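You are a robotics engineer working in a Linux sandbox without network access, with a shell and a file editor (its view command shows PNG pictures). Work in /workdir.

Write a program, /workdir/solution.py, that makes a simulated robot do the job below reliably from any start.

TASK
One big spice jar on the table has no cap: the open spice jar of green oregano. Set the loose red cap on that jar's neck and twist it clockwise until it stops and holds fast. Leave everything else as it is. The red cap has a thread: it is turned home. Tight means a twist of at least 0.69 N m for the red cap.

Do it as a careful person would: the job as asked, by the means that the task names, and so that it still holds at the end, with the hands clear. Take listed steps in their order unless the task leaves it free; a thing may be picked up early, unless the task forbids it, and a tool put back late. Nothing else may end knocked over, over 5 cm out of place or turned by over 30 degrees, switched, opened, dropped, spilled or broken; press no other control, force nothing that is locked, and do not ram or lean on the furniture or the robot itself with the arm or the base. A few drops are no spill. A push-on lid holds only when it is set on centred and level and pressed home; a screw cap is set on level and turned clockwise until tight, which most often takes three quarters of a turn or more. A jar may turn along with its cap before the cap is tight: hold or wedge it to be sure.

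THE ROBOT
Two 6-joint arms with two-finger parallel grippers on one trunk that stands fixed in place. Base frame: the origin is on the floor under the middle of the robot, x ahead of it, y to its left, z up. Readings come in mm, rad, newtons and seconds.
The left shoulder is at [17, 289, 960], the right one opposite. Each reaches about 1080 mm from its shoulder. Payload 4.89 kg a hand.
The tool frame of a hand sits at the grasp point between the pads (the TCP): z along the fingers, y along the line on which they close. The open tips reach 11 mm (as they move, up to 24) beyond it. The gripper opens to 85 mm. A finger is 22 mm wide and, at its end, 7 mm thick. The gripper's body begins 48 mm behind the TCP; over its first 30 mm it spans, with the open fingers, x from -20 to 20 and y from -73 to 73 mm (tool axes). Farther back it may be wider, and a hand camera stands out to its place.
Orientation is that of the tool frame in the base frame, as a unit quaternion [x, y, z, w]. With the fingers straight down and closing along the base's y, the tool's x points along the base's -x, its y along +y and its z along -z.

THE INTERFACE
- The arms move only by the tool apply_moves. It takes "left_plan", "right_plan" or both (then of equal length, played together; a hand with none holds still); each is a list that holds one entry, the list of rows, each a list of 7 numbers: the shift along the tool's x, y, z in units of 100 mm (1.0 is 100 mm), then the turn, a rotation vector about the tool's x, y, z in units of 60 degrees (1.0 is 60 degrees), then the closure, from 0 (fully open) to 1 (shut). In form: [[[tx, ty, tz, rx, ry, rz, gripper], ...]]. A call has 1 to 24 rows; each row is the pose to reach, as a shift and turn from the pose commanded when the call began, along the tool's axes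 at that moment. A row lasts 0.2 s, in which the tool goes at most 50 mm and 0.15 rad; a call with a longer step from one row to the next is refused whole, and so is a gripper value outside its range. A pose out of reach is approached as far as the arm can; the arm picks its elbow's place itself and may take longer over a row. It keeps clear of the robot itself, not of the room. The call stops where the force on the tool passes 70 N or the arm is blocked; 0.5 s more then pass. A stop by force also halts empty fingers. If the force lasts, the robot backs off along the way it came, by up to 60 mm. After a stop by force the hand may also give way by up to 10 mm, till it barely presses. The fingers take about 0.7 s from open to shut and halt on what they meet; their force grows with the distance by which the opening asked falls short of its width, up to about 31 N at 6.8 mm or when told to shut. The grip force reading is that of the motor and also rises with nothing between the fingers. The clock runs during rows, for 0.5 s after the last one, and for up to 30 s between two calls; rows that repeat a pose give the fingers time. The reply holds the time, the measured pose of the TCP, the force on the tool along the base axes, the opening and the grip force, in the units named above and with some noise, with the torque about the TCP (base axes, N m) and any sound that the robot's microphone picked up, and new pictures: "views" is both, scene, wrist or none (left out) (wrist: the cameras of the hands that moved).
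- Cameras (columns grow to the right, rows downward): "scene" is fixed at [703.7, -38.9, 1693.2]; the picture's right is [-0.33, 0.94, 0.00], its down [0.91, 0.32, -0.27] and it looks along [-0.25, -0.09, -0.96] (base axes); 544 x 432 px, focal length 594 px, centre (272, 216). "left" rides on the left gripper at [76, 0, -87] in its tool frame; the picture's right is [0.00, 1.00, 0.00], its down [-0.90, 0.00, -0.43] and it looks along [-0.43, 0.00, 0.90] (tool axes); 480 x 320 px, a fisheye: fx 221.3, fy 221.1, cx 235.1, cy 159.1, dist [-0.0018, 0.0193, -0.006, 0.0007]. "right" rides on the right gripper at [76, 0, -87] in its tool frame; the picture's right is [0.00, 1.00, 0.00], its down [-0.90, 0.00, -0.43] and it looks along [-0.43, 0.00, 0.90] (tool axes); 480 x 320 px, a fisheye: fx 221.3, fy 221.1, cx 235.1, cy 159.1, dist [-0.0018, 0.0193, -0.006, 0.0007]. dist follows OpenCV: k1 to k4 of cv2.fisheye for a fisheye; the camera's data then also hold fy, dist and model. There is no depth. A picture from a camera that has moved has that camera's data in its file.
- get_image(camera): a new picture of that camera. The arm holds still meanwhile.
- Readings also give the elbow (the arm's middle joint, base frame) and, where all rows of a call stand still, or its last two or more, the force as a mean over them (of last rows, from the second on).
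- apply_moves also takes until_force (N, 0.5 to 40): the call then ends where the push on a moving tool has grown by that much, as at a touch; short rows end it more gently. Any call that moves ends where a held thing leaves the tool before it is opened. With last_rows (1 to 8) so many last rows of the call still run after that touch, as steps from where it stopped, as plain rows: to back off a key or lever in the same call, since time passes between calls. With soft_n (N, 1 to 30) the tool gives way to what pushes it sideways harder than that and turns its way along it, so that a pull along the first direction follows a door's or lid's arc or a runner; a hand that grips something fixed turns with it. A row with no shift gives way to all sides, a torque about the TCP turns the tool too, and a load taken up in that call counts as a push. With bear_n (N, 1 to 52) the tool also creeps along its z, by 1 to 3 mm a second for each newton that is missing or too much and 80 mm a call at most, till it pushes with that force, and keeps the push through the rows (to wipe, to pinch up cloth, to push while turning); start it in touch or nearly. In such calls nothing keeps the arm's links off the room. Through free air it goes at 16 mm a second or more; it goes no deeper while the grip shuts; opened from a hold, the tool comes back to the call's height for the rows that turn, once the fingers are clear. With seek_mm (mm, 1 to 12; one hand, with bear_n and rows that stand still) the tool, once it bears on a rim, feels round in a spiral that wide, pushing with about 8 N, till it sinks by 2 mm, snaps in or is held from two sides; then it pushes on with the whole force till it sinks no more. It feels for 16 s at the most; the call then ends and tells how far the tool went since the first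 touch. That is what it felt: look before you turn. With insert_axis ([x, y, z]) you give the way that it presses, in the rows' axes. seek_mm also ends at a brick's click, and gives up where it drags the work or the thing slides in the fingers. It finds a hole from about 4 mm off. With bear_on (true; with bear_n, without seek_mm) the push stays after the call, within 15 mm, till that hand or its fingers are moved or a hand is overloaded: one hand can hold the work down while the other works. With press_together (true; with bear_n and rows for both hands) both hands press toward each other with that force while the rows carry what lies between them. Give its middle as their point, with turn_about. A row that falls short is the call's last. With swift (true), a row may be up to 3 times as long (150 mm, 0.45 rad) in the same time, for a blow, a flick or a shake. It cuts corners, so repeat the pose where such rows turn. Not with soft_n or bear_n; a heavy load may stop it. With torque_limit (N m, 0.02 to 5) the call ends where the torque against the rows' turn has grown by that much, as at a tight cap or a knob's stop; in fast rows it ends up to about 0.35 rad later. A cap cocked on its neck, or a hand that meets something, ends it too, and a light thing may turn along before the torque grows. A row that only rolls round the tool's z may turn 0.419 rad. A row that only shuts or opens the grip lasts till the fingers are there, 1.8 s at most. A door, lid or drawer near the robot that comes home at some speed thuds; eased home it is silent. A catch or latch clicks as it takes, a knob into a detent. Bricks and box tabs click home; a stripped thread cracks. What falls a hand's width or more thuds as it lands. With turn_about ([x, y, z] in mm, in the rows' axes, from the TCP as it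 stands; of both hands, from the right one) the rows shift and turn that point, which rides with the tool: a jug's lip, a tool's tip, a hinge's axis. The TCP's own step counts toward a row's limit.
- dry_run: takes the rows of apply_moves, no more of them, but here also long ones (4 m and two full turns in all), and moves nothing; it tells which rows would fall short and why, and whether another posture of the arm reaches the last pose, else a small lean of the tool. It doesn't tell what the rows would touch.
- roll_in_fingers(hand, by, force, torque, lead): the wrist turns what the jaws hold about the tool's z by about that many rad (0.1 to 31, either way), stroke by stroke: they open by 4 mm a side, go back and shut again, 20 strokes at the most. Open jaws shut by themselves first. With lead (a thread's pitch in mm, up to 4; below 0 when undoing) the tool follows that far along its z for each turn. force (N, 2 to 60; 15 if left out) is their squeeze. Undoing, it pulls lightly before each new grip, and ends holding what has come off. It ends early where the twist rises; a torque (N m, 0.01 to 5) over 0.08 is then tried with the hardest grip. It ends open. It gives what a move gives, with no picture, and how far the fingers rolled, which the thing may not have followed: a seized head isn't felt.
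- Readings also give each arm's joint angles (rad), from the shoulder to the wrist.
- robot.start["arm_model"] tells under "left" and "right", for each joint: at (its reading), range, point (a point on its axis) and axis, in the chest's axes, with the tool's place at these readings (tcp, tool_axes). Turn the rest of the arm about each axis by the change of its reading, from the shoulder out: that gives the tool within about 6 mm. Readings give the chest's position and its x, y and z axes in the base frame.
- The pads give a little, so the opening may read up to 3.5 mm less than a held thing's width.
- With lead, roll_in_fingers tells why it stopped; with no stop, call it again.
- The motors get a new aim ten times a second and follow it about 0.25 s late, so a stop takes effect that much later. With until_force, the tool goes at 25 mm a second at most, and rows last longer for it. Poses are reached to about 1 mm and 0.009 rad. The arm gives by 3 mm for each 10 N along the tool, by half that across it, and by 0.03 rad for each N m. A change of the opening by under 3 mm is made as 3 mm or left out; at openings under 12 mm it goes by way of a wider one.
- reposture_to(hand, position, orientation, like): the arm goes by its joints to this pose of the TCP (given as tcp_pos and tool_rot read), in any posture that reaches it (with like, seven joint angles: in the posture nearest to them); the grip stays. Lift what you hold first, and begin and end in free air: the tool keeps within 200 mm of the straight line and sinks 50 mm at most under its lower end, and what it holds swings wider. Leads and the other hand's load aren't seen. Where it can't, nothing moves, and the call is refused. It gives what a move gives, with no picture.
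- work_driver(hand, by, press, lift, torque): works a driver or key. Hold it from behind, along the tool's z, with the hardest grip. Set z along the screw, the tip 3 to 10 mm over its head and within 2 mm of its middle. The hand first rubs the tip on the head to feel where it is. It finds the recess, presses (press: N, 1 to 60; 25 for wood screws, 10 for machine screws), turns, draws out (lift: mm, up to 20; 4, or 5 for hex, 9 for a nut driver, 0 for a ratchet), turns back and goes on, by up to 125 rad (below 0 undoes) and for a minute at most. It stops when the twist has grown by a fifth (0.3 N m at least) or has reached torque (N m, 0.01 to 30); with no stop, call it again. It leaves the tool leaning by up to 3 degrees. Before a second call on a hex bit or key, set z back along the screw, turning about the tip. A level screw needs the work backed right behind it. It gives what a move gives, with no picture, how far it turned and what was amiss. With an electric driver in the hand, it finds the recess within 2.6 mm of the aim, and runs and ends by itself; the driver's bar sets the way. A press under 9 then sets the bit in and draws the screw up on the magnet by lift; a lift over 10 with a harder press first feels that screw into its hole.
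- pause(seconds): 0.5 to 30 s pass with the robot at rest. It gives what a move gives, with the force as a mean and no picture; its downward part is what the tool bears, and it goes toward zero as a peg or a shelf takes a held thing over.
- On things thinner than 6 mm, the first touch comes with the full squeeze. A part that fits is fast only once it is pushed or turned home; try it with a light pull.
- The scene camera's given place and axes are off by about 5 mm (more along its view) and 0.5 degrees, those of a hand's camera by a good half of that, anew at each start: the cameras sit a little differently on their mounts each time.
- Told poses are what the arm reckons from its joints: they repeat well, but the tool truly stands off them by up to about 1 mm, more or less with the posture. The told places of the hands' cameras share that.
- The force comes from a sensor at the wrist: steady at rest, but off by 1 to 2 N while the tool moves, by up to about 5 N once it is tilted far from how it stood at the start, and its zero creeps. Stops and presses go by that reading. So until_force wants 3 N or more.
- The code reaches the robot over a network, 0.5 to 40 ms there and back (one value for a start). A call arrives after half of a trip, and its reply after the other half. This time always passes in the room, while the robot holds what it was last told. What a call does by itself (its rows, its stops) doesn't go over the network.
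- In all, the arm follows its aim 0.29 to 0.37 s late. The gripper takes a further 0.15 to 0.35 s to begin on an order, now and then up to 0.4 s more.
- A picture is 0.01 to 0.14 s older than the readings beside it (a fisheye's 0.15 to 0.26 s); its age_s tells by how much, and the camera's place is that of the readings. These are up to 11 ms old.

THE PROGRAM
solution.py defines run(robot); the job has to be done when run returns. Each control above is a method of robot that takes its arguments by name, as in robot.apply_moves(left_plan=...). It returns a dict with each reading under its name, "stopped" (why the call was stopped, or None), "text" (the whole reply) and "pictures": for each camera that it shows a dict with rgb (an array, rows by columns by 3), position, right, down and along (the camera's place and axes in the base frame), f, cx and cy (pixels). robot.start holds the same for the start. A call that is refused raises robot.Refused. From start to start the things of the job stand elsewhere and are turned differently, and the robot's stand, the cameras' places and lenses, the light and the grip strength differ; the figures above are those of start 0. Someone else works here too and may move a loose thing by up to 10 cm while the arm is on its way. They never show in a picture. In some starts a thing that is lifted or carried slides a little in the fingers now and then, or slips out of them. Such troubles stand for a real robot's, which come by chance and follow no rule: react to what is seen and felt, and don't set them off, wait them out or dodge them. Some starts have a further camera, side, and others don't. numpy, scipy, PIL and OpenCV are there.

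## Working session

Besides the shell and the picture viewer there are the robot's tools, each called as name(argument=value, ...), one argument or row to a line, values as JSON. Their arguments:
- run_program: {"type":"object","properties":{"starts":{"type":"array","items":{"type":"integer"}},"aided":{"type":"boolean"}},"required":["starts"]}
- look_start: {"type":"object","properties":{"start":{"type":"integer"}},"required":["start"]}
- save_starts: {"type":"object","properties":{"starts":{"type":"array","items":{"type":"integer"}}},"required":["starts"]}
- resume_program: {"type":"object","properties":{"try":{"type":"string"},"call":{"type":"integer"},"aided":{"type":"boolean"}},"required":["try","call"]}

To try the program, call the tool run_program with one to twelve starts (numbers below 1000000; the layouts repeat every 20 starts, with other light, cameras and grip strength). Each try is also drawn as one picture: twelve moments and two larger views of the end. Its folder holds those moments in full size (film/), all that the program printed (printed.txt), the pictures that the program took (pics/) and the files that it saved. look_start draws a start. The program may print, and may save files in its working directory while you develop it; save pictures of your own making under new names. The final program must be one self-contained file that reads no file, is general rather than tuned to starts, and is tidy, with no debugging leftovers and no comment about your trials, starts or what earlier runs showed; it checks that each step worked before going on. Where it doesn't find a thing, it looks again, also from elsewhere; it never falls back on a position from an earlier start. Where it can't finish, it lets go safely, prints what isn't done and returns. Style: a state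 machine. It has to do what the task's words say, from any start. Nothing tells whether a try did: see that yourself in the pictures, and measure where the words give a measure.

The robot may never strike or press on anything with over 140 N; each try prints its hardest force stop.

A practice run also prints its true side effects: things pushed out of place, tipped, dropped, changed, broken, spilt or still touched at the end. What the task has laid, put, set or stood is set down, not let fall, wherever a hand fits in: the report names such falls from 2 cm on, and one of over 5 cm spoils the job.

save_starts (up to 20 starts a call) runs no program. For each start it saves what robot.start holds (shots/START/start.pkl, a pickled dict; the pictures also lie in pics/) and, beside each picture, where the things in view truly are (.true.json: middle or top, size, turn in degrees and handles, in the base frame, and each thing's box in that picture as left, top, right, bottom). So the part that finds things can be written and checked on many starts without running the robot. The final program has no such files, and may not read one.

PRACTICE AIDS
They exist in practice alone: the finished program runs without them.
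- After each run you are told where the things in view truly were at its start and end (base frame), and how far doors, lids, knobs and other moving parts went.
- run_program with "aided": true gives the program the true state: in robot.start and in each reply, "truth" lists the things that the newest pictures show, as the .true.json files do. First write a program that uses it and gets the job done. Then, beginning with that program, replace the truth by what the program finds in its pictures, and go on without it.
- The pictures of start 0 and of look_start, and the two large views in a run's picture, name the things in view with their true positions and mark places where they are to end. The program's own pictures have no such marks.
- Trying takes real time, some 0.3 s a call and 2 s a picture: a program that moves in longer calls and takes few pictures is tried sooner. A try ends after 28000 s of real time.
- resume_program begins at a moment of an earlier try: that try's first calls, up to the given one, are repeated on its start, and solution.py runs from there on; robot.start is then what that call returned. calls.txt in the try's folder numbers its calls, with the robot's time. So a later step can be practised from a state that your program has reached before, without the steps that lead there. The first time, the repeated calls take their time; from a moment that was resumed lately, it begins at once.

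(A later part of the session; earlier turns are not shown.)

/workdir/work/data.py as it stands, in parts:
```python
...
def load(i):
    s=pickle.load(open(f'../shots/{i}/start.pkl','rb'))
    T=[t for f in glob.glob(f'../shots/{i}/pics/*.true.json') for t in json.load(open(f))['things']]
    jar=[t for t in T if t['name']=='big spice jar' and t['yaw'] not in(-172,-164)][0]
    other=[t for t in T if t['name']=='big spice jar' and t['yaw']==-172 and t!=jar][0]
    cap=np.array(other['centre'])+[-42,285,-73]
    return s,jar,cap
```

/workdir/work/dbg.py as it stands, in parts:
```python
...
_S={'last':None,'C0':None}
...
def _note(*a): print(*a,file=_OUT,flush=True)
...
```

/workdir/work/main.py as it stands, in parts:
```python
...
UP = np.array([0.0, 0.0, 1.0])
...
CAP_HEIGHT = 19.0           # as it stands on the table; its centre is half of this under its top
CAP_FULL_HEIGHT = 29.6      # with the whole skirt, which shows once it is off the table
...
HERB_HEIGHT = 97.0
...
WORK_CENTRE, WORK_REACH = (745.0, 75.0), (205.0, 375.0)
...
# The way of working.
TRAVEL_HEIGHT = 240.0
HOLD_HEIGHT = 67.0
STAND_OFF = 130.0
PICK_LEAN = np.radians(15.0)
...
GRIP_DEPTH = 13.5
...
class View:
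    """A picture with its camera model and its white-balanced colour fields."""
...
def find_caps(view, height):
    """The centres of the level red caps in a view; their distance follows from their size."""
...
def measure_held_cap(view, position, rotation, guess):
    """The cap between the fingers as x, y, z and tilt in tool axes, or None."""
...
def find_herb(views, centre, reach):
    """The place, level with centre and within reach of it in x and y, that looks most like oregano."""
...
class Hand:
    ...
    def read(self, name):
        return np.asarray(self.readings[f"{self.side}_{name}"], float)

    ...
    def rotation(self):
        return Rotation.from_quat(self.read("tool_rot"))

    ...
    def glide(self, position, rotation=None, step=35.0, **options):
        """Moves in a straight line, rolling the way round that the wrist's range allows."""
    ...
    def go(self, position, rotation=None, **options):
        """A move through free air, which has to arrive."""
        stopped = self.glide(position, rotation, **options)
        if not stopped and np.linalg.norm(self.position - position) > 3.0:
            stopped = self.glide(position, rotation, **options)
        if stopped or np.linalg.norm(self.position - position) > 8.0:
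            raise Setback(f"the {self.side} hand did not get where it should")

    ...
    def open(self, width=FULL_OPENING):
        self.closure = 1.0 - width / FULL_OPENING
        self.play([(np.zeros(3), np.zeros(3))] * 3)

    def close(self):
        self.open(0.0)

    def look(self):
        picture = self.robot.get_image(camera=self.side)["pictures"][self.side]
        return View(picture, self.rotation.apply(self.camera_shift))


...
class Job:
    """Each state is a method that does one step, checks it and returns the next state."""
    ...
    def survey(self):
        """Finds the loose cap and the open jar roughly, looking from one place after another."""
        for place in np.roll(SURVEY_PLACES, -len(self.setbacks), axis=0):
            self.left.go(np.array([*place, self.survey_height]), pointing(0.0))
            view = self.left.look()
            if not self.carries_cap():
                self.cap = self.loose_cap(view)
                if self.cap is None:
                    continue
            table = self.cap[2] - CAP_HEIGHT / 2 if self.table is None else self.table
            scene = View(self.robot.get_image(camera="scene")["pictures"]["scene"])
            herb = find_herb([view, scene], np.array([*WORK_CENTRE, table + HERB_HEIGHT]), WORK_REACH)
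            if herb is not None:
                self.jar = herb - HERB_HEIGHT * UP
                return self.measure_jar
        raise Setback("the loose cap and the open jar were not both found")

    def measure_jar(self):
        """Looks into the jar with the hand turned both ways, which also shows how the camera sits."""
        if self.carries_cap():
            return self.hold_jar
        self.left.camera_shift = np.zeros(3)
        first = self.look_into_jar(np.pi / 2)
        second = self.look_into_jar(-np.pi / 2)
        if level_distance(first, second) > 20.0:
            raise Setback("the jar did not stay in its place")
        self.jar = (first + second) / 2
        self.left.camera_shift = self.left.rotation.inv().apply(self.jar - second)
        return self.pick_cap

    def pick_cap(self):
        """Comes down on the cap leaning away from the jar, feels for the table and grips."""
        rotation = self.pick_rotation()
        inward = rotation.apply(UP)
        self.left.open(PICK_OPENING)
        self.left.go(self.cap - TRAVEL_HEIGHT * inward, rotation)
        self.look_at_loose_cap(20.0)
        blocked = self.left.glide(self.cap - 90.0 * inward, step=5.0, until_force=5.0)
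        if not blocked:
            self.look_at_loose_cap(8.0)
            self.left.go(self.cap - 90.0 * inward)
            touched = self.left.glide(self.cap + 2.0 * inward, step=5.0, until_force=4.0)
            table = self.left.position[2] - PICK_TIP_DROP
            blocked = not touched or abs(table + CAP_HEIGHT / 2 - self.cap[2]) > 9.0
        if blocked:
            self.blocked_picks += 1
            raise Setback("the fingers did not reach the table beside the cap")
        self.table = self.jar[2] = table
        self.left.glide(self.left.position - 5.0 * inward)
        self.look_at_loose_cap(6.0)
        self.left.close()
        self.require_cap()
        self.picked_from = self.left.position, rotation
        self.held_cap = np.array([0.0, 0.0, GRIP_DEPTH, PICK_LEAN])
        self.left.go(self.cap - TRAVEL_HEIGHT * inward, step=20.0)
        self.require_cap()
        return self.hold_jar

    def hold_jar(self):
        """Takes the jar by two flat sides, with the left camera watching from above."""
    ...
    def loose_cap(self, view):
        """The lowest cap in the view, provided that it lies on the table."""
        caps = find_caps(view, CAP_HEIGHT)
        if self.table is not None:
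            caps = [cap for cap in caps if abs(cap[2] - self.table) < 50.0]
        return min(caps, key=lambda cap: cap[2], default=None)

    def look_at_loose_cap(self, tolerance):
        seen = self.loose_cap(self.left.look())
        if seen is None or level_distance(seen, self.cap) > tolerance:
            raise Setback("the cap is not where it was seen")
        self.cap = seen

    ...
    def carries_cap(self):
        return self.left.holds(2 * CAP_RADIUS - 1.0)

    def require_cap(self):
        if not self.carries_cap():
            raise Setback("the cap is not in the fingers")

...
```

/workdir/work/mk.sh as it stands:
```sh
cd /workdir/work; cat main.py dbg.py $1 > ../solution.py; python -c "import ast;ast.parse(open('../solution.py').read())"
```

```bash
cd /workdir/work; cat > t7.py <<'E'
import pickle,cv2,numpy as np
L=pickle.load(open('/workdir/runs/014_start119/log.pkl','rb'))
ims=[L[i]['pic']['rgb'] for i in (0,8,17)]
out=np.hstack(ims)
cv2.imwrite('/workdir/work/v119.png',cv2.resize(out[:,:,::-1],None,fx=1.2,fy=1.2))
E
python t7.py
echo; for s in 105 109; do echo == $s; sed -n '/STATE seat_cap/,$p' /workdir/runs/014_start$s/notes.txt | cut -c1-170 | head -75; done
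```

```text
== 105
STATE seat_cap
  34 t66.0  L[639.4 106.9 999.6] w55.1 F[ 0.8  0.2 -0.6] T-0.01 q1.789 rw69.5  
  35 pic#10 left
      find_herb [638.4  30.9 902.8]
      measure_mouth [633.7  31.  902.8] -16.9 share 0.28
  36 pic#11 left
      measure_held_cap [-0.8 -0.3 22.5] 15.0 share 0.85
  37 t68.2  L[ 629.6   26.3 1003.7] w55.1 F[ 0.2 -0.9 -0.6] T0.01 q1.473 rw69.5  
  38 t69.7  L[630.   25.1 973.1] w55.1 F[ 0.4 -1.3  0.4] T0.04 q1.477 rw69.5  
  39 pic#12 left
      measure_held_cap [-0.2 -0.1 22. ] 14.6 share 0.95
  40 t73.6  L[629.5  25.2 947.7] w55.1 F[-0.2 -1.2  1.2] T0.0 q1.477 rw69.5 stopped in row 17 (left hand): the force on the tool changed by as much as was asked; the comm
  41 t76.7  L[627.4  30.  947.3] w55.1 F[-1.  -1.8  5.9] T0.03 q0.405 rw69.5  
  42 t78.0  L[627.8  30.3 947.3] w55.1 F[-0.8 -1.8  3.8] T0.02 q0.403 rw69.5  
  43 t80.1  L[628.2  31.2 950.1] w55.1 F[3.9 0.2 5.3] T0.02 q0.405 rw69.5  
  44 t81.4  L[628.3  31.  950.1] w55.1 F[2.4 1.8 2.9] T-0.02 q0.405 rw69.5  
  45 t82.7  L[627.7  31.3 950.3] w55.1 F[ 3.8  1.  -0.6] T-0.03 q0.405 rw69.5  
  46 t84.0  L[627.9  31.2 950.3] w55.1 F[ 3.   1.3 -2.3] T-0.02 q0.405 rw69.5  
  47 t85.3  L[627.3  30.5 953.6] w55.1 F[ 0.2 -0.1 -0.1] T-0.02 q0.405 rw69.5  
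  48 t87.0  L[614.7  31.5 999.1] w55.1 F[ 0.5  0.4 -1. ] T-0.04 q0.412 rw69.5  
STATE seat_cap
  49 t90.5  L[639.8 106.7 999.4] w55.1 F[-0.5 -0.8 -0.8] T-0.01 q1.792 rw69.5  
  50 pic#13 left
      find_herb [638.7  31.  902.8]
      measure_mouth [633.2  31.2 902.8] -15.5 share 0.39
  51 pic#14 left
      measure_held_cap [-0.9 -0.2 21.7] 15.8 share 0.85
  52 t92.7  L[ 629.2   26.1 1003. ] w55.1 F[ 0.3 -1.  -0.7] T0.0 q1.475 rw69.5  
  53 t94.2  L[629.   26.2 972.6] w55.1 F[ 0.1 -0.8  0.3] T0.0 q1.475 rw69.5  
  54 pic#15 left
      measure_held_cap [-0.9 -0.2 21.5] 14.7 share 0.92
  55 t97.6  L[629.3  25.9 950.2] w55.1 F[ 0.  -1.4  0.7] T0.01 q1.475 rw69.5 stopped in row 14 (left hand): the force on the tool changed by as much as was asked; the com
  56 t100.7  L[628.2  31.5 949.1] w55.1 F[ 1.7 -0.4  6.6] T-0.04 q0.403 rw69.5  
  57 t102.0  L[628.   31.8 949.2] w55.1 F[ 2.1 -1.9  3.4] T0.01 q0.403 rw69.5  
  58 t103.3  L[627.8  32.  949.2] w55.1 F[ 2.5 -2.6  1.6] T0.01 q0.403 rw69.5  
  59 t104.6  L[628.1  31.9 949.4] w55.1 F[ 2.  -1.7 -4.4] T-0.03 q0.403 rw69.5  
STATE regrip_cap
  60 t106.7  L[628.3  31.8 949.2] w78.1 F[ 0.5 -0.4 -0.5] T-0.01 q0.403 rw69.5  
  61 t108.2  L[627.6  32.4 990. ] w78.1 F[ 0.5 -0.2 -0.9] T-0.04 q0.403 rw69.5  
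  62 t112.9  L[633.4  30.7 986.5] w78.1 F[-0.1 -0.5 -0.3] T-0.01 q2.576 rw69.5  
  63 t115.6  L[632.9  31.1 950.9] w78.1 F[-0.3 -0.2  0.1] T0.01 q2.574 rw69.5  
  64 t118.0  L[633.   31.2 951. ] w55.1 F[ 0.1 -0.2  2.6] T0.01 q2.574 rw69.5  
STATE run_cap_down
  65 t123.5  L[633.1  31.2 950.5] w55.1 F[-0.2 -0.9  2.6] T0.06 q1.824 rw69.5  
  66 t129.0  L[632.8  31.3 950.1] w55.1 F[-1.3 -0.1  3.8] T0.02 q1.07 rw69.5  
  67 t134.5  L[632.6  31.3 949.6] w55.1 F[-0.1 -0.8  2.6] T0.04 q0.321 rw69.5  
  68 t139.9  L[632.8  31.2 949.1] w55.1 F[-0.5  0.1  2.6] T0.05 q-0.428 rw69.5  
  69 t143.2  L[632.7  31.3 948.8] w55.1 F[-0.6  0.1  0.7] T-0.29 q-0.843 rw69.5 stopped in row 14 (left hand): the torque grew by the amount asked; the commanded pose is 
STATE tighten
  70 t144.5  L[632.7  31.2 948.8] w55.1 F[ 0.9 -0.5  0. ] T0.26 q-0.86 rw69.5  
  71 t145.8  L[632.7  31.1 948.8] w55.1 F[ 0.2 -0.8 -0.4] T0.43 q-0.888 rw69.5  
  72 t147.1  L[632.7  31.1 948.8] w55.1 F[ 0.  -0.6  0.1] T0.5 q-0.922 rw69.5  
  73 t148.4  L[632.7  31.1 948.8] w55.1 F[-0.3 -0.8 -0.3] T0.59 q-0.951 rw69.5  
  74 t149.7  L[632.7  31.  948.7] w55.1 F[-1.1 -1.1 -0.5] T0.69 q-0.984 rw69.5  
  75 t151.0  L[632.7  31.  948.7] w55.1 F[-0.2 -0.9 -0.3] T0.75 q-1.011 rw69.5  
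  76 t152.3  L[632.7  31.  948.7] w55.1 F[-0.3 -1.1 -0.2] T0.79 q-1.03 rw69.5  
  77 t153.6  L[632.7  31.  948.7] w55.1 F[-0.2 -0.9 -0.9] T0.84 q-1.047 rw69.5  
  78 t154.9  L[632.7  31.  948.7] w55.1 F[-0.2 -1.7 -0.6] T0.89 q-1.061 rw69.5  
  79 t156.2  L[632.7  31.  948.7] w55.1 F[-0.8 -0.9 -0.4] T0.92 q-1.077 rw69.5  
  80 t157.5  L[632.7  31.  948.7] w55.1 F[-0.4 -1.2 -0.2] T0.98 q-1.091 rw69.5  
  81 t158.8  L[632.7  31.  948.7] w55.1 F[-0.1 -1.3 -0.3] T1.02 q-1.105 rw69.5  
STATE let_go
  82 t160.5  L[632.7  31.  948.7] w72.0 F[-0.2 -0.3 -0.5] T0.0 q-1.131 rw69.5  
  83 t162.2  L[ 632.8   31.1 1000. ] w72.0 F[-0.2 -0.8 -0.7] T-0.01 q-1.131 rw69.5  
  84 t163.9 R[633.1  30.8 827.1][ 1.3  1.4 -2.9] L[632.8  31.1 999.9] w72.0 F[ 0.  -0.6 -0.7] T-0.01 q-1.131 rw85.3  
  85 t166.8 R[508.7  67.6 827.2][ 2.   1.3 -3.1] L[632.8  31.1 999.9] w72.0 F[-0.2 -0.8 -0.6] T-0.01 q-1.131 rw85.3  
  86 t168.9 R[508.5  67.6 977.2][ 1.4  1.3 -3.5] L[632.8  31.1 999.9] w72.0 F[-0.3 -0.4 -0.7] T-0.01 q-1.131 rw85.3  
  87 t172.6 R[ 419.9 -339.6 1100. ][ 1.8  1.7 -2.8] L[632.8  31.1 999.9] w72.0 F[ 0.1 -0.6 -0.6] T0.0 q-1.131 rw85.3  
STATE verify
  88 t177.7  L[655.8  64.1 999.7] w72.0 F[ 0.1 -0.4 -0.1] T0.0 q1.316 rw85.3  
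  89 pic#16 left
      find_caps [array([633.3,  31.4, 925.9])]
  90 t180.4  L[ 560.3  120.5 1130.4] w72.0 F[-0.4  0.1 -1.1] T-0.01 q0.307 rw85.3  
shift [0.6 0.4 0. ] failed seats 1
== 109
STATE seat_cap
  34 t63.7  L[639.9   9.4 999.3] w56.0 F[ 0.3 -0.1 -0.3] T-0.01 q1.808 rw69.1  
  35 pic#10 left
      find_herb [622.3 -66.1 902.5]
      measure_mouth [627.4 -66.8 902.5] -2.1 share 0.78
  36 pic#11 left
      measure_held_cap [ 0.3 -0.2 22.7] 14.4 share 0.87
  37 t65.9  L[ 624.4  -70.5 1004. ] w56.0 F[0.6 0.4 0. ] T0.0 q1.482 rw69.1  
  38 t67.4  L[624.2 -71.1 973.6] w56.0 F[ 0.7 -0.2  0.4] T0.02 q1.471 rw69.1  
  39 pic#12 left
      measure_held_cap [ 0.8 -0.7 22. ] 14.4 share 0.97
  40 t71.3  L[624.1 -71.  948.1] w56.0 F[0.5 0.3 0.8] T0.01 q1.471 rw69.1 stopped in row 17 (left hand): the force on the tool changed by as much as was asked; the comman
  41 t74.4  L[623.8 -65.9 949.9] w56.0 F[ 1.8 -1.   6.2] T0.08 q0.414 rw69.1  
  42 t75.7  L[623.7 -65.9 950. ] w56.0 F[ 1.6 -1.9  2.6] T0.08 q0.412 rw69.1  
  43 t76.9  L[623.5 -65.9 950. ] w56.0 F[ 1.9 -2.2  1.2] T0.08 q0.412 rw69.1  
  44 t78.2  L[623.2 -66.1 949.9] w56.0 F[ 1.6 -2.2 -3.6] T0.08 q0.414 rw69.1  
  45 t79.4  L[623.6 -66.2 950.3] w56.0 F[ 0.5 -1.4 -5.5] T0.01 q0.414 rw69.1  
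STATE regrip_cap
  46 t81.1  L[623.1 -66.  952.3] w78.5 F[ 0.  -1.  -0.3] T0.02 q0.414 rw69.1  
  47 t82.5  L[622.7 -66.  992. ] w78.5 F[-0.3 -0.4 -0.2] T0.01 q0.414 rw69.1  
  48 t87.0  L[628.  -66.9 986.3] w78.5 F[ 0.3 -0.1  0.2] T0.0 q2.573 rw69.1  
  49 t89.7  L[627.5 -66.5 950.1] w78.5 F[ 0.4 -0.1  0.3] T0.0 q2.571 rw69.1  
  50 t92.2  L[627.4 -66.6 950.4] w56.0 F[ 0.5 -0.2  0.5] T0.01 q2.571 rw69.1  
STATE run_cap_down
  51 t97.6  L[627.4 -66.7 949.9] w56.0 F[ 0.  -0.5  0.6] T0.05 q1.831 rw69.1  
  52 t103.1  L[627.  -66.7 949.5] w56.0 F[ 0.6 -0.4  0.1] T0.05 q1.082 rw69.1  
  53 t108.5  L[627.2 -66.8 949. ] w56.0 F[ 0.  -0.5  0. ] T0.06 q0.328 rw69.1  
  54 t114.0  L[627.  -66.6 948.8] w56.0 F[ 0.3 -0.2 -0.1] T0.05 q-0.422 rw69.1  
  55 t119.5  L[626.8 -66.4 948.3] w56.0 F[-1.5  0.2  1.5] T0.02 q-1.173 rw69.1  
  56 t120.9  L[627.  -66.6 948. ] w56.0 F[ 0.5 -0.1  0.4] T-0.08 q-1.269 rw69.1 stopped in row 4 (left hand): the torque grew by the amount asked; the commanded pose is n
STATE tighten
  57 t122.2  L[627.  -66.8 948. ] w56.0 F[ 0.4 -0.3  0. ] T0.3 q-1.288 rw69.1  
  58 t123.4  L[627.1 -66.7 948. ] w56.0 F[ 0.6 -0.5 -0.1] T0.39 q-1.323 rw69.1  
  59 t124.7  L[627.1 -66.7 948. ] w56.0 F[ 0.2 -0.6  0. ] T0.49 q-1.356 rw69.1  
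  60 t126.0  L[627.2 -66.7 947.9] w56.0 F[ 0.1 -0.6  0.1] T0.58 q-1.389 rw69.1  
  61 t127.2  L[627.2 -66.7 947.9] w56.0 F[-0.3 -0.3  0.4] T0.65 q-1.424 rw69.1  
  62 t128.5  L[627.2 -66.7 947.9] w56.0 F[-0.2 -0.8 -0.1] T0.72 q-1.445 rw69.1  
  63 t129.7  L[627.2 -66.6 947.9] w56.0 F[-0.1 -0.7  0.2] T0.78 q-1.466 rw69.1  
  64 t131.0  L[627.3 -66.7 947.8] w56.0 F[-0.1 -0.8  0.3] T0.82 q-1.485 rw69.1  
  65 t132.3  L[627.3 -66.6 947.8] w56.0 F[-0.4 -0.7  0.1] T0.87 q-1.501 rw69.1  
  66 t133.5  L[627.3 -66.6 947.8] w56.0 F[-0.5 -0.9  0.5] T0.91 q-1.517 rw69.1  
  67 t134.8  L[627.3 -66.6 947.8] w56.0 F[-0.4 -1.1  0.2] T0.96 q-1.532 rw69.1  
  68 t136.0  L[627.3 -66.9 947.9] w56.0 F[ 0.  -0.4  0. ] T0.98 q-1.541 rw69.1  
  69 t137.3  L[627.3 -66.8 947.8] w56.0 F[-0.1 -0.3 -0.1] T1.02 q-1.555 rw69.1  
STATE let_go
  70 t139.0  L[627.3 -66.8 947.8] w72.7 F[ 0.2 -0.1  0.2] T-0.01 q-1.59 rw69.1  
  71 t140.6  L[626.1 -66.3 999.5] w72.7 F[ 0.4 -0.5 -0.1] T0.0 q-1.59 rw69.1  
  72 t142.3 R[627.1 -65.8 826.9][ 4.6  1.4 -5. ] L[626.1 -66.4 999.4] w72.7 F[ 0.4 -0.3  0. ] T-0.01 q-1.59 rw85.1  
  73 t145.1 R[497.4 -69.  826.8][ 5.3  1.4 -5.4] L[626.1 -66.4 999.5] w72.7 F[ 0.2 -0.4 -0.3] T-0.01 q-1.59 rw85.1  
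  74 t147.2 R[497.7 -69.3 977.2][ 4.1  1.2 -6.2] L[626.1 -66.4 999.5] w72.7 F[ 0.1 -0.3 -0.5] T-0.01 q-1.59 rw85.1  
  75 t150.1 R[ 420.2 -340.3 1099.4][ 4.5  1.5 -5.8] L[626.2 -66.2 999.5] w72.7 F[ 0.1  0.  -0.1] T-0.01 q-1.59 rw85.1  
STATE verify
  76 t155.5  L[652.8 -38.1 999.5] w72.7 F[ 0.  -0.5  0.1] T-0.01 q1.211 rw85.1  
  77 t156.8  L[654.  -36.5 999.8] w72.7 F[ 0.  -0.4  0.2] T-0.01 q1.335 rw85.1  
  78 pic#13 left
      find_caps [array([627.7, -67.4, 926.9])]
  79 t159.3  L[ 558.   119.8 1162. ] w72.7 F[ 0.1 -0.6 -0.1] T-0.01 q0.314 rw85.1  
shift [ 0.8 -1.1 -0. ] failed seats 0
```

View /workdir/work/v119.png

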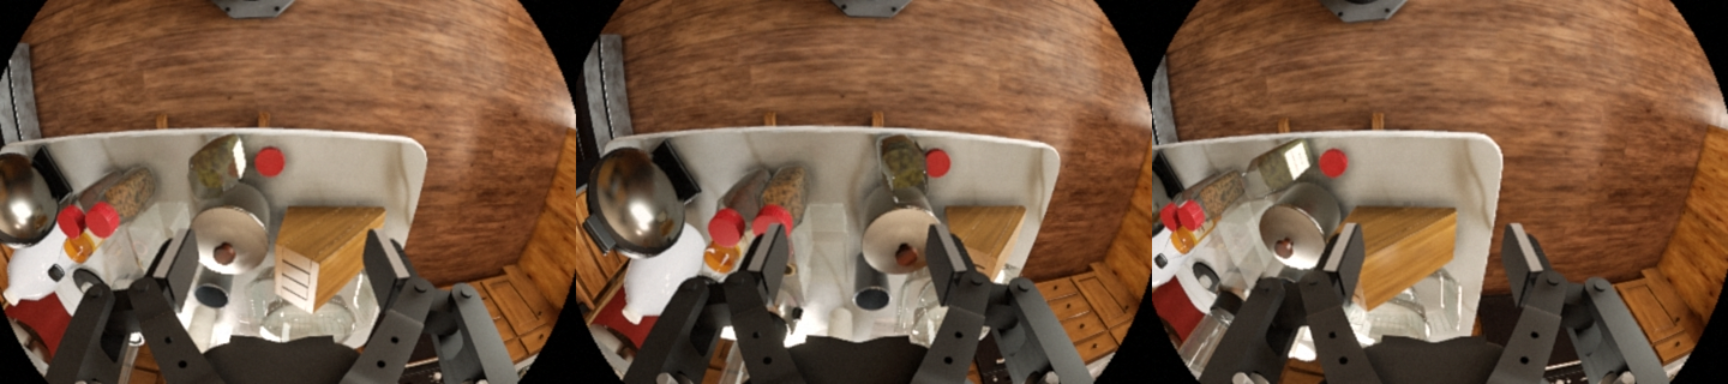

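```bash
cd /workdir/work; cat > t8.py <<'E'
import pickle,glob,numpy as np,sys,re
from main import *
np.set_printoptions(precision=1,suppress=True,linewidth=200)
for d in sorted(glob.glob('/workdir/runs/01[234]_start*')):
    L=pickle.load(open(d+'/log.pkl','rb'))
    s=d[-12:]+' '
    sv=[e for e in L if e['state_name']=='survey' and e['cam']=='left'][0]
    c=find_caps(View(sv['pic']),CAP_HEIGHT); s+='survey %.1f '%(min(x[2] for x in c)-769.5)
    P=[e for e in L if e['state_name']=='pick_cap']
    for e in P[-3:]:
        R=Rotation.from_quat(e['state']['left_tool_rot'])
        c=find_caps(View(e['pic'],R.apply(e['shift'])),CAP_HEIGHT)
        c=min(c,key=lambda x:x[2]); s+=' %s'%(c-[650,100,769.5])
    dz=(769.5-c[2])/R.apply(UP)[2]
    s+=' dz %.1f'%dz
    H=[e for e in L if e['tag']=='measure_held_cap']
    e=H[-1]; R=Rotation.from_quat(e['state']['left_tool_rot']); p=np.array(e['state']['left_tcp_pos'])
    h=measure_held_cap(View(e['pic'],R.apply(e['shift']+[0,0,dz])),p,R,np.array([0,0,13.5,PICK_LEAN]))
    s+=' held %s'%h[:3]
    if e['cap']: s+=' true %s'%R.inv().apply(np.array(e['cap']['centre'])-p)
    e=L[-1]; R=Rotation.from_quat(e['state']['left_tool_rot'])
    c=find_caps(View(e['pic'],R.apply(e['shift']+[0,0,dz])),CAP_FULL_HEIGHT)
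    s+=' end %s'%[round(x[2],1) for x in c if x[1]>-150]
    print(s)
E
python t8.py
```

```text
/012_start11 survey -9.2  [ -1.  -51.9  -3.2] [ -0.3 -52.1  -2.8] dz -2.9 held [ 1.  -0.1 13.1] true [ 0.8  0.4 13.6] end [np.float64(935.7)]
/012_start12 survey -22.5  [50.9 47.8 -4.9] [50.8 46.9 -3.6] dz -3.7 held [-0.4  0.6 16.3] true [ 1.2  0.9 16.1] end [np.float64(935.1)]
/012_start13 survey -24.3  [ 49.2 -52.   -6.1] [ 49.4 -51.8  -4.3] dz -4.4 held [ 0.4 -0.8 12.4] true [-0.2  0.  13.3] end [np.float64(935.7)]
/012_start15 survey -10.6  [ 1.1 -0.8 -4. ] [ 1.2 -0.6 -3.2] dz -3.3 held [ 1.1  0.9 14.1] true [ 0.3 -0.9 13.9] end [np.float64(935.6)]
/012_start16 survey -17.2  [-0.7 49.6 -2.8] [ 0.1 48.9 -2.5] dz -2.6 held [ 0.3  0.  14.8] true [ 0.2 -0.6 15.6] end [np.float64(935.5)]
/012_start17 survey -9.1  [ -0.8 -51.   -2.6] [ -0.5 -50.5  -1.8] dz -1.9 held [ 1.1 -0.1 17.3] true [ 0.4 -0.2 17.8] end [np.float64(935.6)]
/013_start18 survey -15.4  [-0.3 -0.2 -4.9] [ 0.3 -0.6 -3.8] [ 1.3 -0.6 -3.1] dz -3.2 held [-2.   0.2 14.6] true [-1.3  0.1 14.2] end [np.float64(935.2)]
/013_start19 survey -11.4  [-1.3  0.   0.6] [-0.7 -0.2  1. ] [-0.4 -0.3  1.5] dz 1.6 held [ 0.   0.1 14. ] true [ 0.1  0.1 13.4] end [np.float64(934.4)]
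/013_start20 survey -12.6  [  0.7 -49.8  -7.9] [  1.  -51.   -7.4] [  1.4 -51.4  -6.8] dz -7.1 held [-1.2 -1.3 13.5] true [ 0.4  0.4 13.2] end [np.float64(935.3)]
/013_start21 survey -10.4  [ 1.3 -0.3 -2.3] [ 1.4  0.7 -1.4] [ 1.   0.7 -1.4] dz -1.4 held [-1.5  0.4 25.3] true [-0.4 -0.1 25.7] end [np.float64(935.7)]
/013_start22 survey -15.6  [49.6 48.1 -5.8] [49.9 49.2 -4. ] [50.  49.4 -3.6] dz -3.8 held [-0.7  0.3 13.9] true [-0.3 -0.3 14.2] end [np.float64(934.6)]
/013_start23 survey -13.6  [ 0.6 -0.9 -4.8] [ 1.1 -0.8 -3.2] [ 1.5 -1.1 -2.6] dz -2.7 held [-0.6 -0.4 13. ] true [ 0.6 -0.4 13.6] end [np.float64(935.0)]
/013_start24 survey -11.3  [51.1 -0.9 -6.2] [51.2 -1.8 -5.5] [50.8 -2.1 -4.6] dz -4.7 held [-0.3 -0.7 25. ] true [-0.6  0.  25.2] end [np.float64(935.4)]
/013_start25 survey -18.8  [-0.3 48.4 -5.9] [ 0.1 48.7 -3.3] [ 0.5 48.3 -3.1] dz -3.2 held [ 0.  -0.4 12.6] true [-0.  -0.7 13. ] end [np.float64(934.9)]
/013_start26 survey -34.9  [-0.2 47.5 -9.2] [-0.  47.7 -7.8] [-0.1 47.8 -7. ] dz -7.3 held [-0.1  0.4 16.3] true [-0.8 -0.8 17.2] end [np.float64(936.1)]
/013_start27 survey -9.0  [49.2  1.5  2. ] [49.5  0.7  1.5] [49.6  0.2  1.9] dz 1.9 held [ 0.2  0.2 13.5] true [ 0.  -0.1 13.1] end [np.float64(935.7)]
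/013_start28 survey -14.1  [ 0.  -1.  -4.9] [ 0.7 -2.1 -4.8] [ 1.1 -2.5 -4.2] dz -4.3 held [ 0.1 -1.2 13.2] true [ 0.4 -0.1 13.1] end [np.float64(934.9)]
/013_start29 survey -11.8  [ 0.6 -1.6 -2.1] [ 0.8 -0.7 -0.3] [ 1.  -0.3  0.1] dz 0.1 held [-0.3 -0.8 13.3] true [-0.7  0.4 13.3] end [np.float64(935.4)]
014_start100 survey -13.4  [ -0.4 -51.3  -4.4] [  0.3 -52.1  -1.9] [  0.8 -52.4  -0.9] dz -1.0 held [-0.1  0.6 13.6] end [np.float64(936.1)]
014_start101 survey -14.2  [ 1.3  1.  -4. ] [ 1.9  0.3 -3. ] [ 2.3 -0.1 -2.6] dz -2.7 held [-1.6  0.2 14.1] end [np.float64(935.9)]
014_start102 survey -11.2  [49.9 49.6 -0.5] [49.9 49.5  1. ] [50.  49.6  1.4] dz 1.4 held [ 0.2 -1.5 13.2] end [np.float64(935.0), np.float64(933.3)]
014_start103 survey -27.0  [-0.2 -1.  -1.8] [ 0.2 -0.7 -2. ] [ 0.5 -0.4 -1.3] dz -1.3 held [-0.6  0.  13.9] end [np.float64(934.7)]
014_start104 survey -4.7  [49.1  1.1 -0.2] [50.5  1.1 -0. ] [50.8  1.4  0.6] dz 0.6 held [-0.7  0.4 13.6] end [np.float64(935.0)]
014_start105 survey -23.5  [-0.  48.4 -9.3] [ 1.7 47.9 -8.9] [ 2.1 47.7 -8.5] dz -8.8 held [-0.9 -0.2 12.6] end [np.float64(934.7)]
014_start106 survey -20.8  [-1.4 49.4 -2.8] [-0.7 49.6 -2.5] [-0.7 49.3 -2.3] dz -2.4 held [-0.6  0.2 13.6] end [np.float64(934.9)]
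014_start107 survey -26.4  [50.1 -2.5 -8.4] [49.9 -1.8 -6.7] [50.2 -1.9 -6.5] dz -6.7 held [-1.7 -0.6 19.3] end [np.float64(935.7)]
014_start108 survey -22.5  [ -0.4  -2.3 -10.2] [ 1.1 -3.  -9. ] [ 1.7 -3.3 -8.6] dz -8.9 held [-0.9 -0.3 13.1] end [np.float64(935.7)]
014_start109 survey -17.7  [ 0.4 -2.5 -9.5] [ 0.7 -3.8 -8.9] [ 1.3 -4.2 -8.2] dz -8.5 held [ 0.8 -0.6 13.5] end [np.float64(935.4)]
014_start110 survey -16.1  [-0.  -1.4 -2.2] [ 0.2 -0.6  0.1] [ 0.1 -0.7  0.7] dz 0.7 held [-0.2 -0.9 13.8] end [np.float64(935.0)]
014_start119 survey -24.9  [ -1.2  -2.2 -11.9] [-0.1 -2.2 -9.1] [-0.2 -3.1 -8.7] dz -9.0 held [-2.4 -0.6 13.9] end [np.float64(934.3)]
```

```bash
cd /workdir/work; cp main.py main_v14.py; python - <<'E'
s=open('main.py').read()
def rep(a,b):
    global s
    assert s.count(a)==1,a
    s=s.replace(a,b)
rep('''            view = self.left.look()
            if not self.carries_cap():
                self.cap = self.loose_cap(view)
                if self.cap is None:
                    continue
            table = self.cap[2] - CAP_HEIGHT / 2 if self.table is None else self.table
            scene = View(self.robot.get_image(camera="scene")["pictures"]["scene"])
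            herb = find_herb([view, scene], np.array([*WORK_CENTRE, table + HERB_HEIGHT]), WORK_REACH)
''','''            view = self.left.look()
            scene = View(self.robot.get_image(camera="scene")["pictures"]["scene"])
            if not self.carries_cap():
                self.cap = self.loose_cap(view)
                if self.cap is None:
                    continue
                self.left.go(self.cap + CLOSER_LOOK)
                self.look_at_loose_cap(40.0)
            table = self.cap[2] - CAP_HEIGHT / 2 if self.table is None else self.table
            herb = find_herb([view, scene], np.array([*WORK_CENTRE, table + HERB_HEIGHT]), WORK_REACH)
''')
rep('''TRAVEL_HEIGHT = 240.0
''','''TRAVEL_HEIGHT = 240.0
CLOSER_LOOK = np.array([-30.0, 0.0, 320.0])
''')
rep('''        self.left.camera_shift = np.zeros(3)
        first =''','''        self.left.camera_shift[:2] = 0.0
        first =''')
rep('''        self.left.camera_shift = self.left.rotation.inv().apply(self.jar - second)
''','''        self.left.camera_shift += self.left.rotation.inv().apply(self.jar - second)
''')
rep('''self.cap[2]) > 9.0''','''self.cap[2]) > 14.0''')
rep('''        self.look_at_loose_cap(6.0)
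        self.left.close()
        self.require_cap()
        self.picked_from = self.left.position, rotation
        self.held_cap = np.array([0.0, 0.0, GRIP_DEPTH, PICK_LEAN])
        self.left.go(self.cap - TRAVEL_HEIGHT * inward, step=20.0)
        self.require_cap()
''','''        self.look_at_loose_cap(6.0)
        # The felt height of the table shows how far along the tool the camera really sits.
        self.left.camera_shift[2] += (table + CAP_HEIGHT / 2 - self.cap[2]) / inward[2]
        self.left.close()
        self.require_cap()
        self.picked_from = self.left.position, rotation
        self.held_cap = np.array([0.0, 0.0, GRIP_DEPTH, PICK_LEAN])
        self.rise()
        self.require_cap()
''')
open('main.py','w').write(s)
E
sed -n 364,392p main.py
cat > hooks.py <<'E'


# ---- dev hooks: provoke troubles
import os, re
_H={'done':False}
def _scn():
    m=re.search(r'start(\d+)',os.getcwd())
    return (int(m.group(1)) if m else int(round(_S['job'].robot.start['left_tcp_pos'][0]*10)))%NSCN
NSCN=6
def _drop(job):
    _H['done']=True; _note('HOOK drop at',job.left.position); print('hook drop',job.left.position)
    job.left.open(75.0); job.left.close()
_rise=Job.rise
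def rise(self):
    if not _H['done'] and self.carries_cap() and _scn() in (0,1):
        self.left.glide(self.left.position-self.left.rotation.apply(UP)*(60 if _scn()==0 else 220),step=20.0); _drop(self)
    _rise(self)
Job.rise=rise
_lahc=Job.look_at_held_cap
def lahc(self):
    _H['n']=_H.get('n',0)+1
    if not _H['done'] and ((_scn()==2 and _H['n']==1) or (_scn()==3 and _H['n']==2)): _drop(self)
    return _lahc(self)
Job.look_at_held_cap=lahc
_pick=Job.pick_cap
def pick(self):
    if not _H['done'] and _scn()==4:
        _H['done']=True; self.cap=self.cap+[-40,70,0]; print('hook cap off')
    r=_pick(self)
    if not _H['done'] and _scn()==5:
        _H['done']=True; self.jar=self.jar+[-30,-80,0]; print('hook jar off')
    return r
Job.pick_cap=pick
E
sh mk.sh hooks.py
```

```text
    def run(self):
        state = self.get_ready
        while state is not None:
            try:
                state = state()
            except (Setback, self.robot.Refused) as setback:
                if state == self.give_up:
                    return
                self.setbacks.append(str(setback))
                state = self.recover if len(self.setbacks) <= MAX_SETBACKS else self.give_up

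    # States.

    def get_ready(self):
        """Turns the right hand level, out of the way of the left one."""
        if not self.right_is_level():
            self.right.go(RIGHT_PARK + 50.0 * UP, pointing(0.0))
            self.right.reposture(RIGHT_PARK, pointing_level(0.0), RIGHT_LEVEL_POSTURE)
        if not self.right_is_level():
            raise Setback("the right hand did not turn level")
        return self.survey

    def survey(self):
        """Finds the loose cap and the open jar roughly, looking from one place after another."""
        for place in np.roll(SURVEY_PLACES, -len(self.setbacks), axis=0):
            self.left.go(np.array([*place, self.survey_height]), pointing(0.0))
            view = self.left.look()
            scene = View(self.robot.get_image(camera="scene")["pictures"]["scene"])
```

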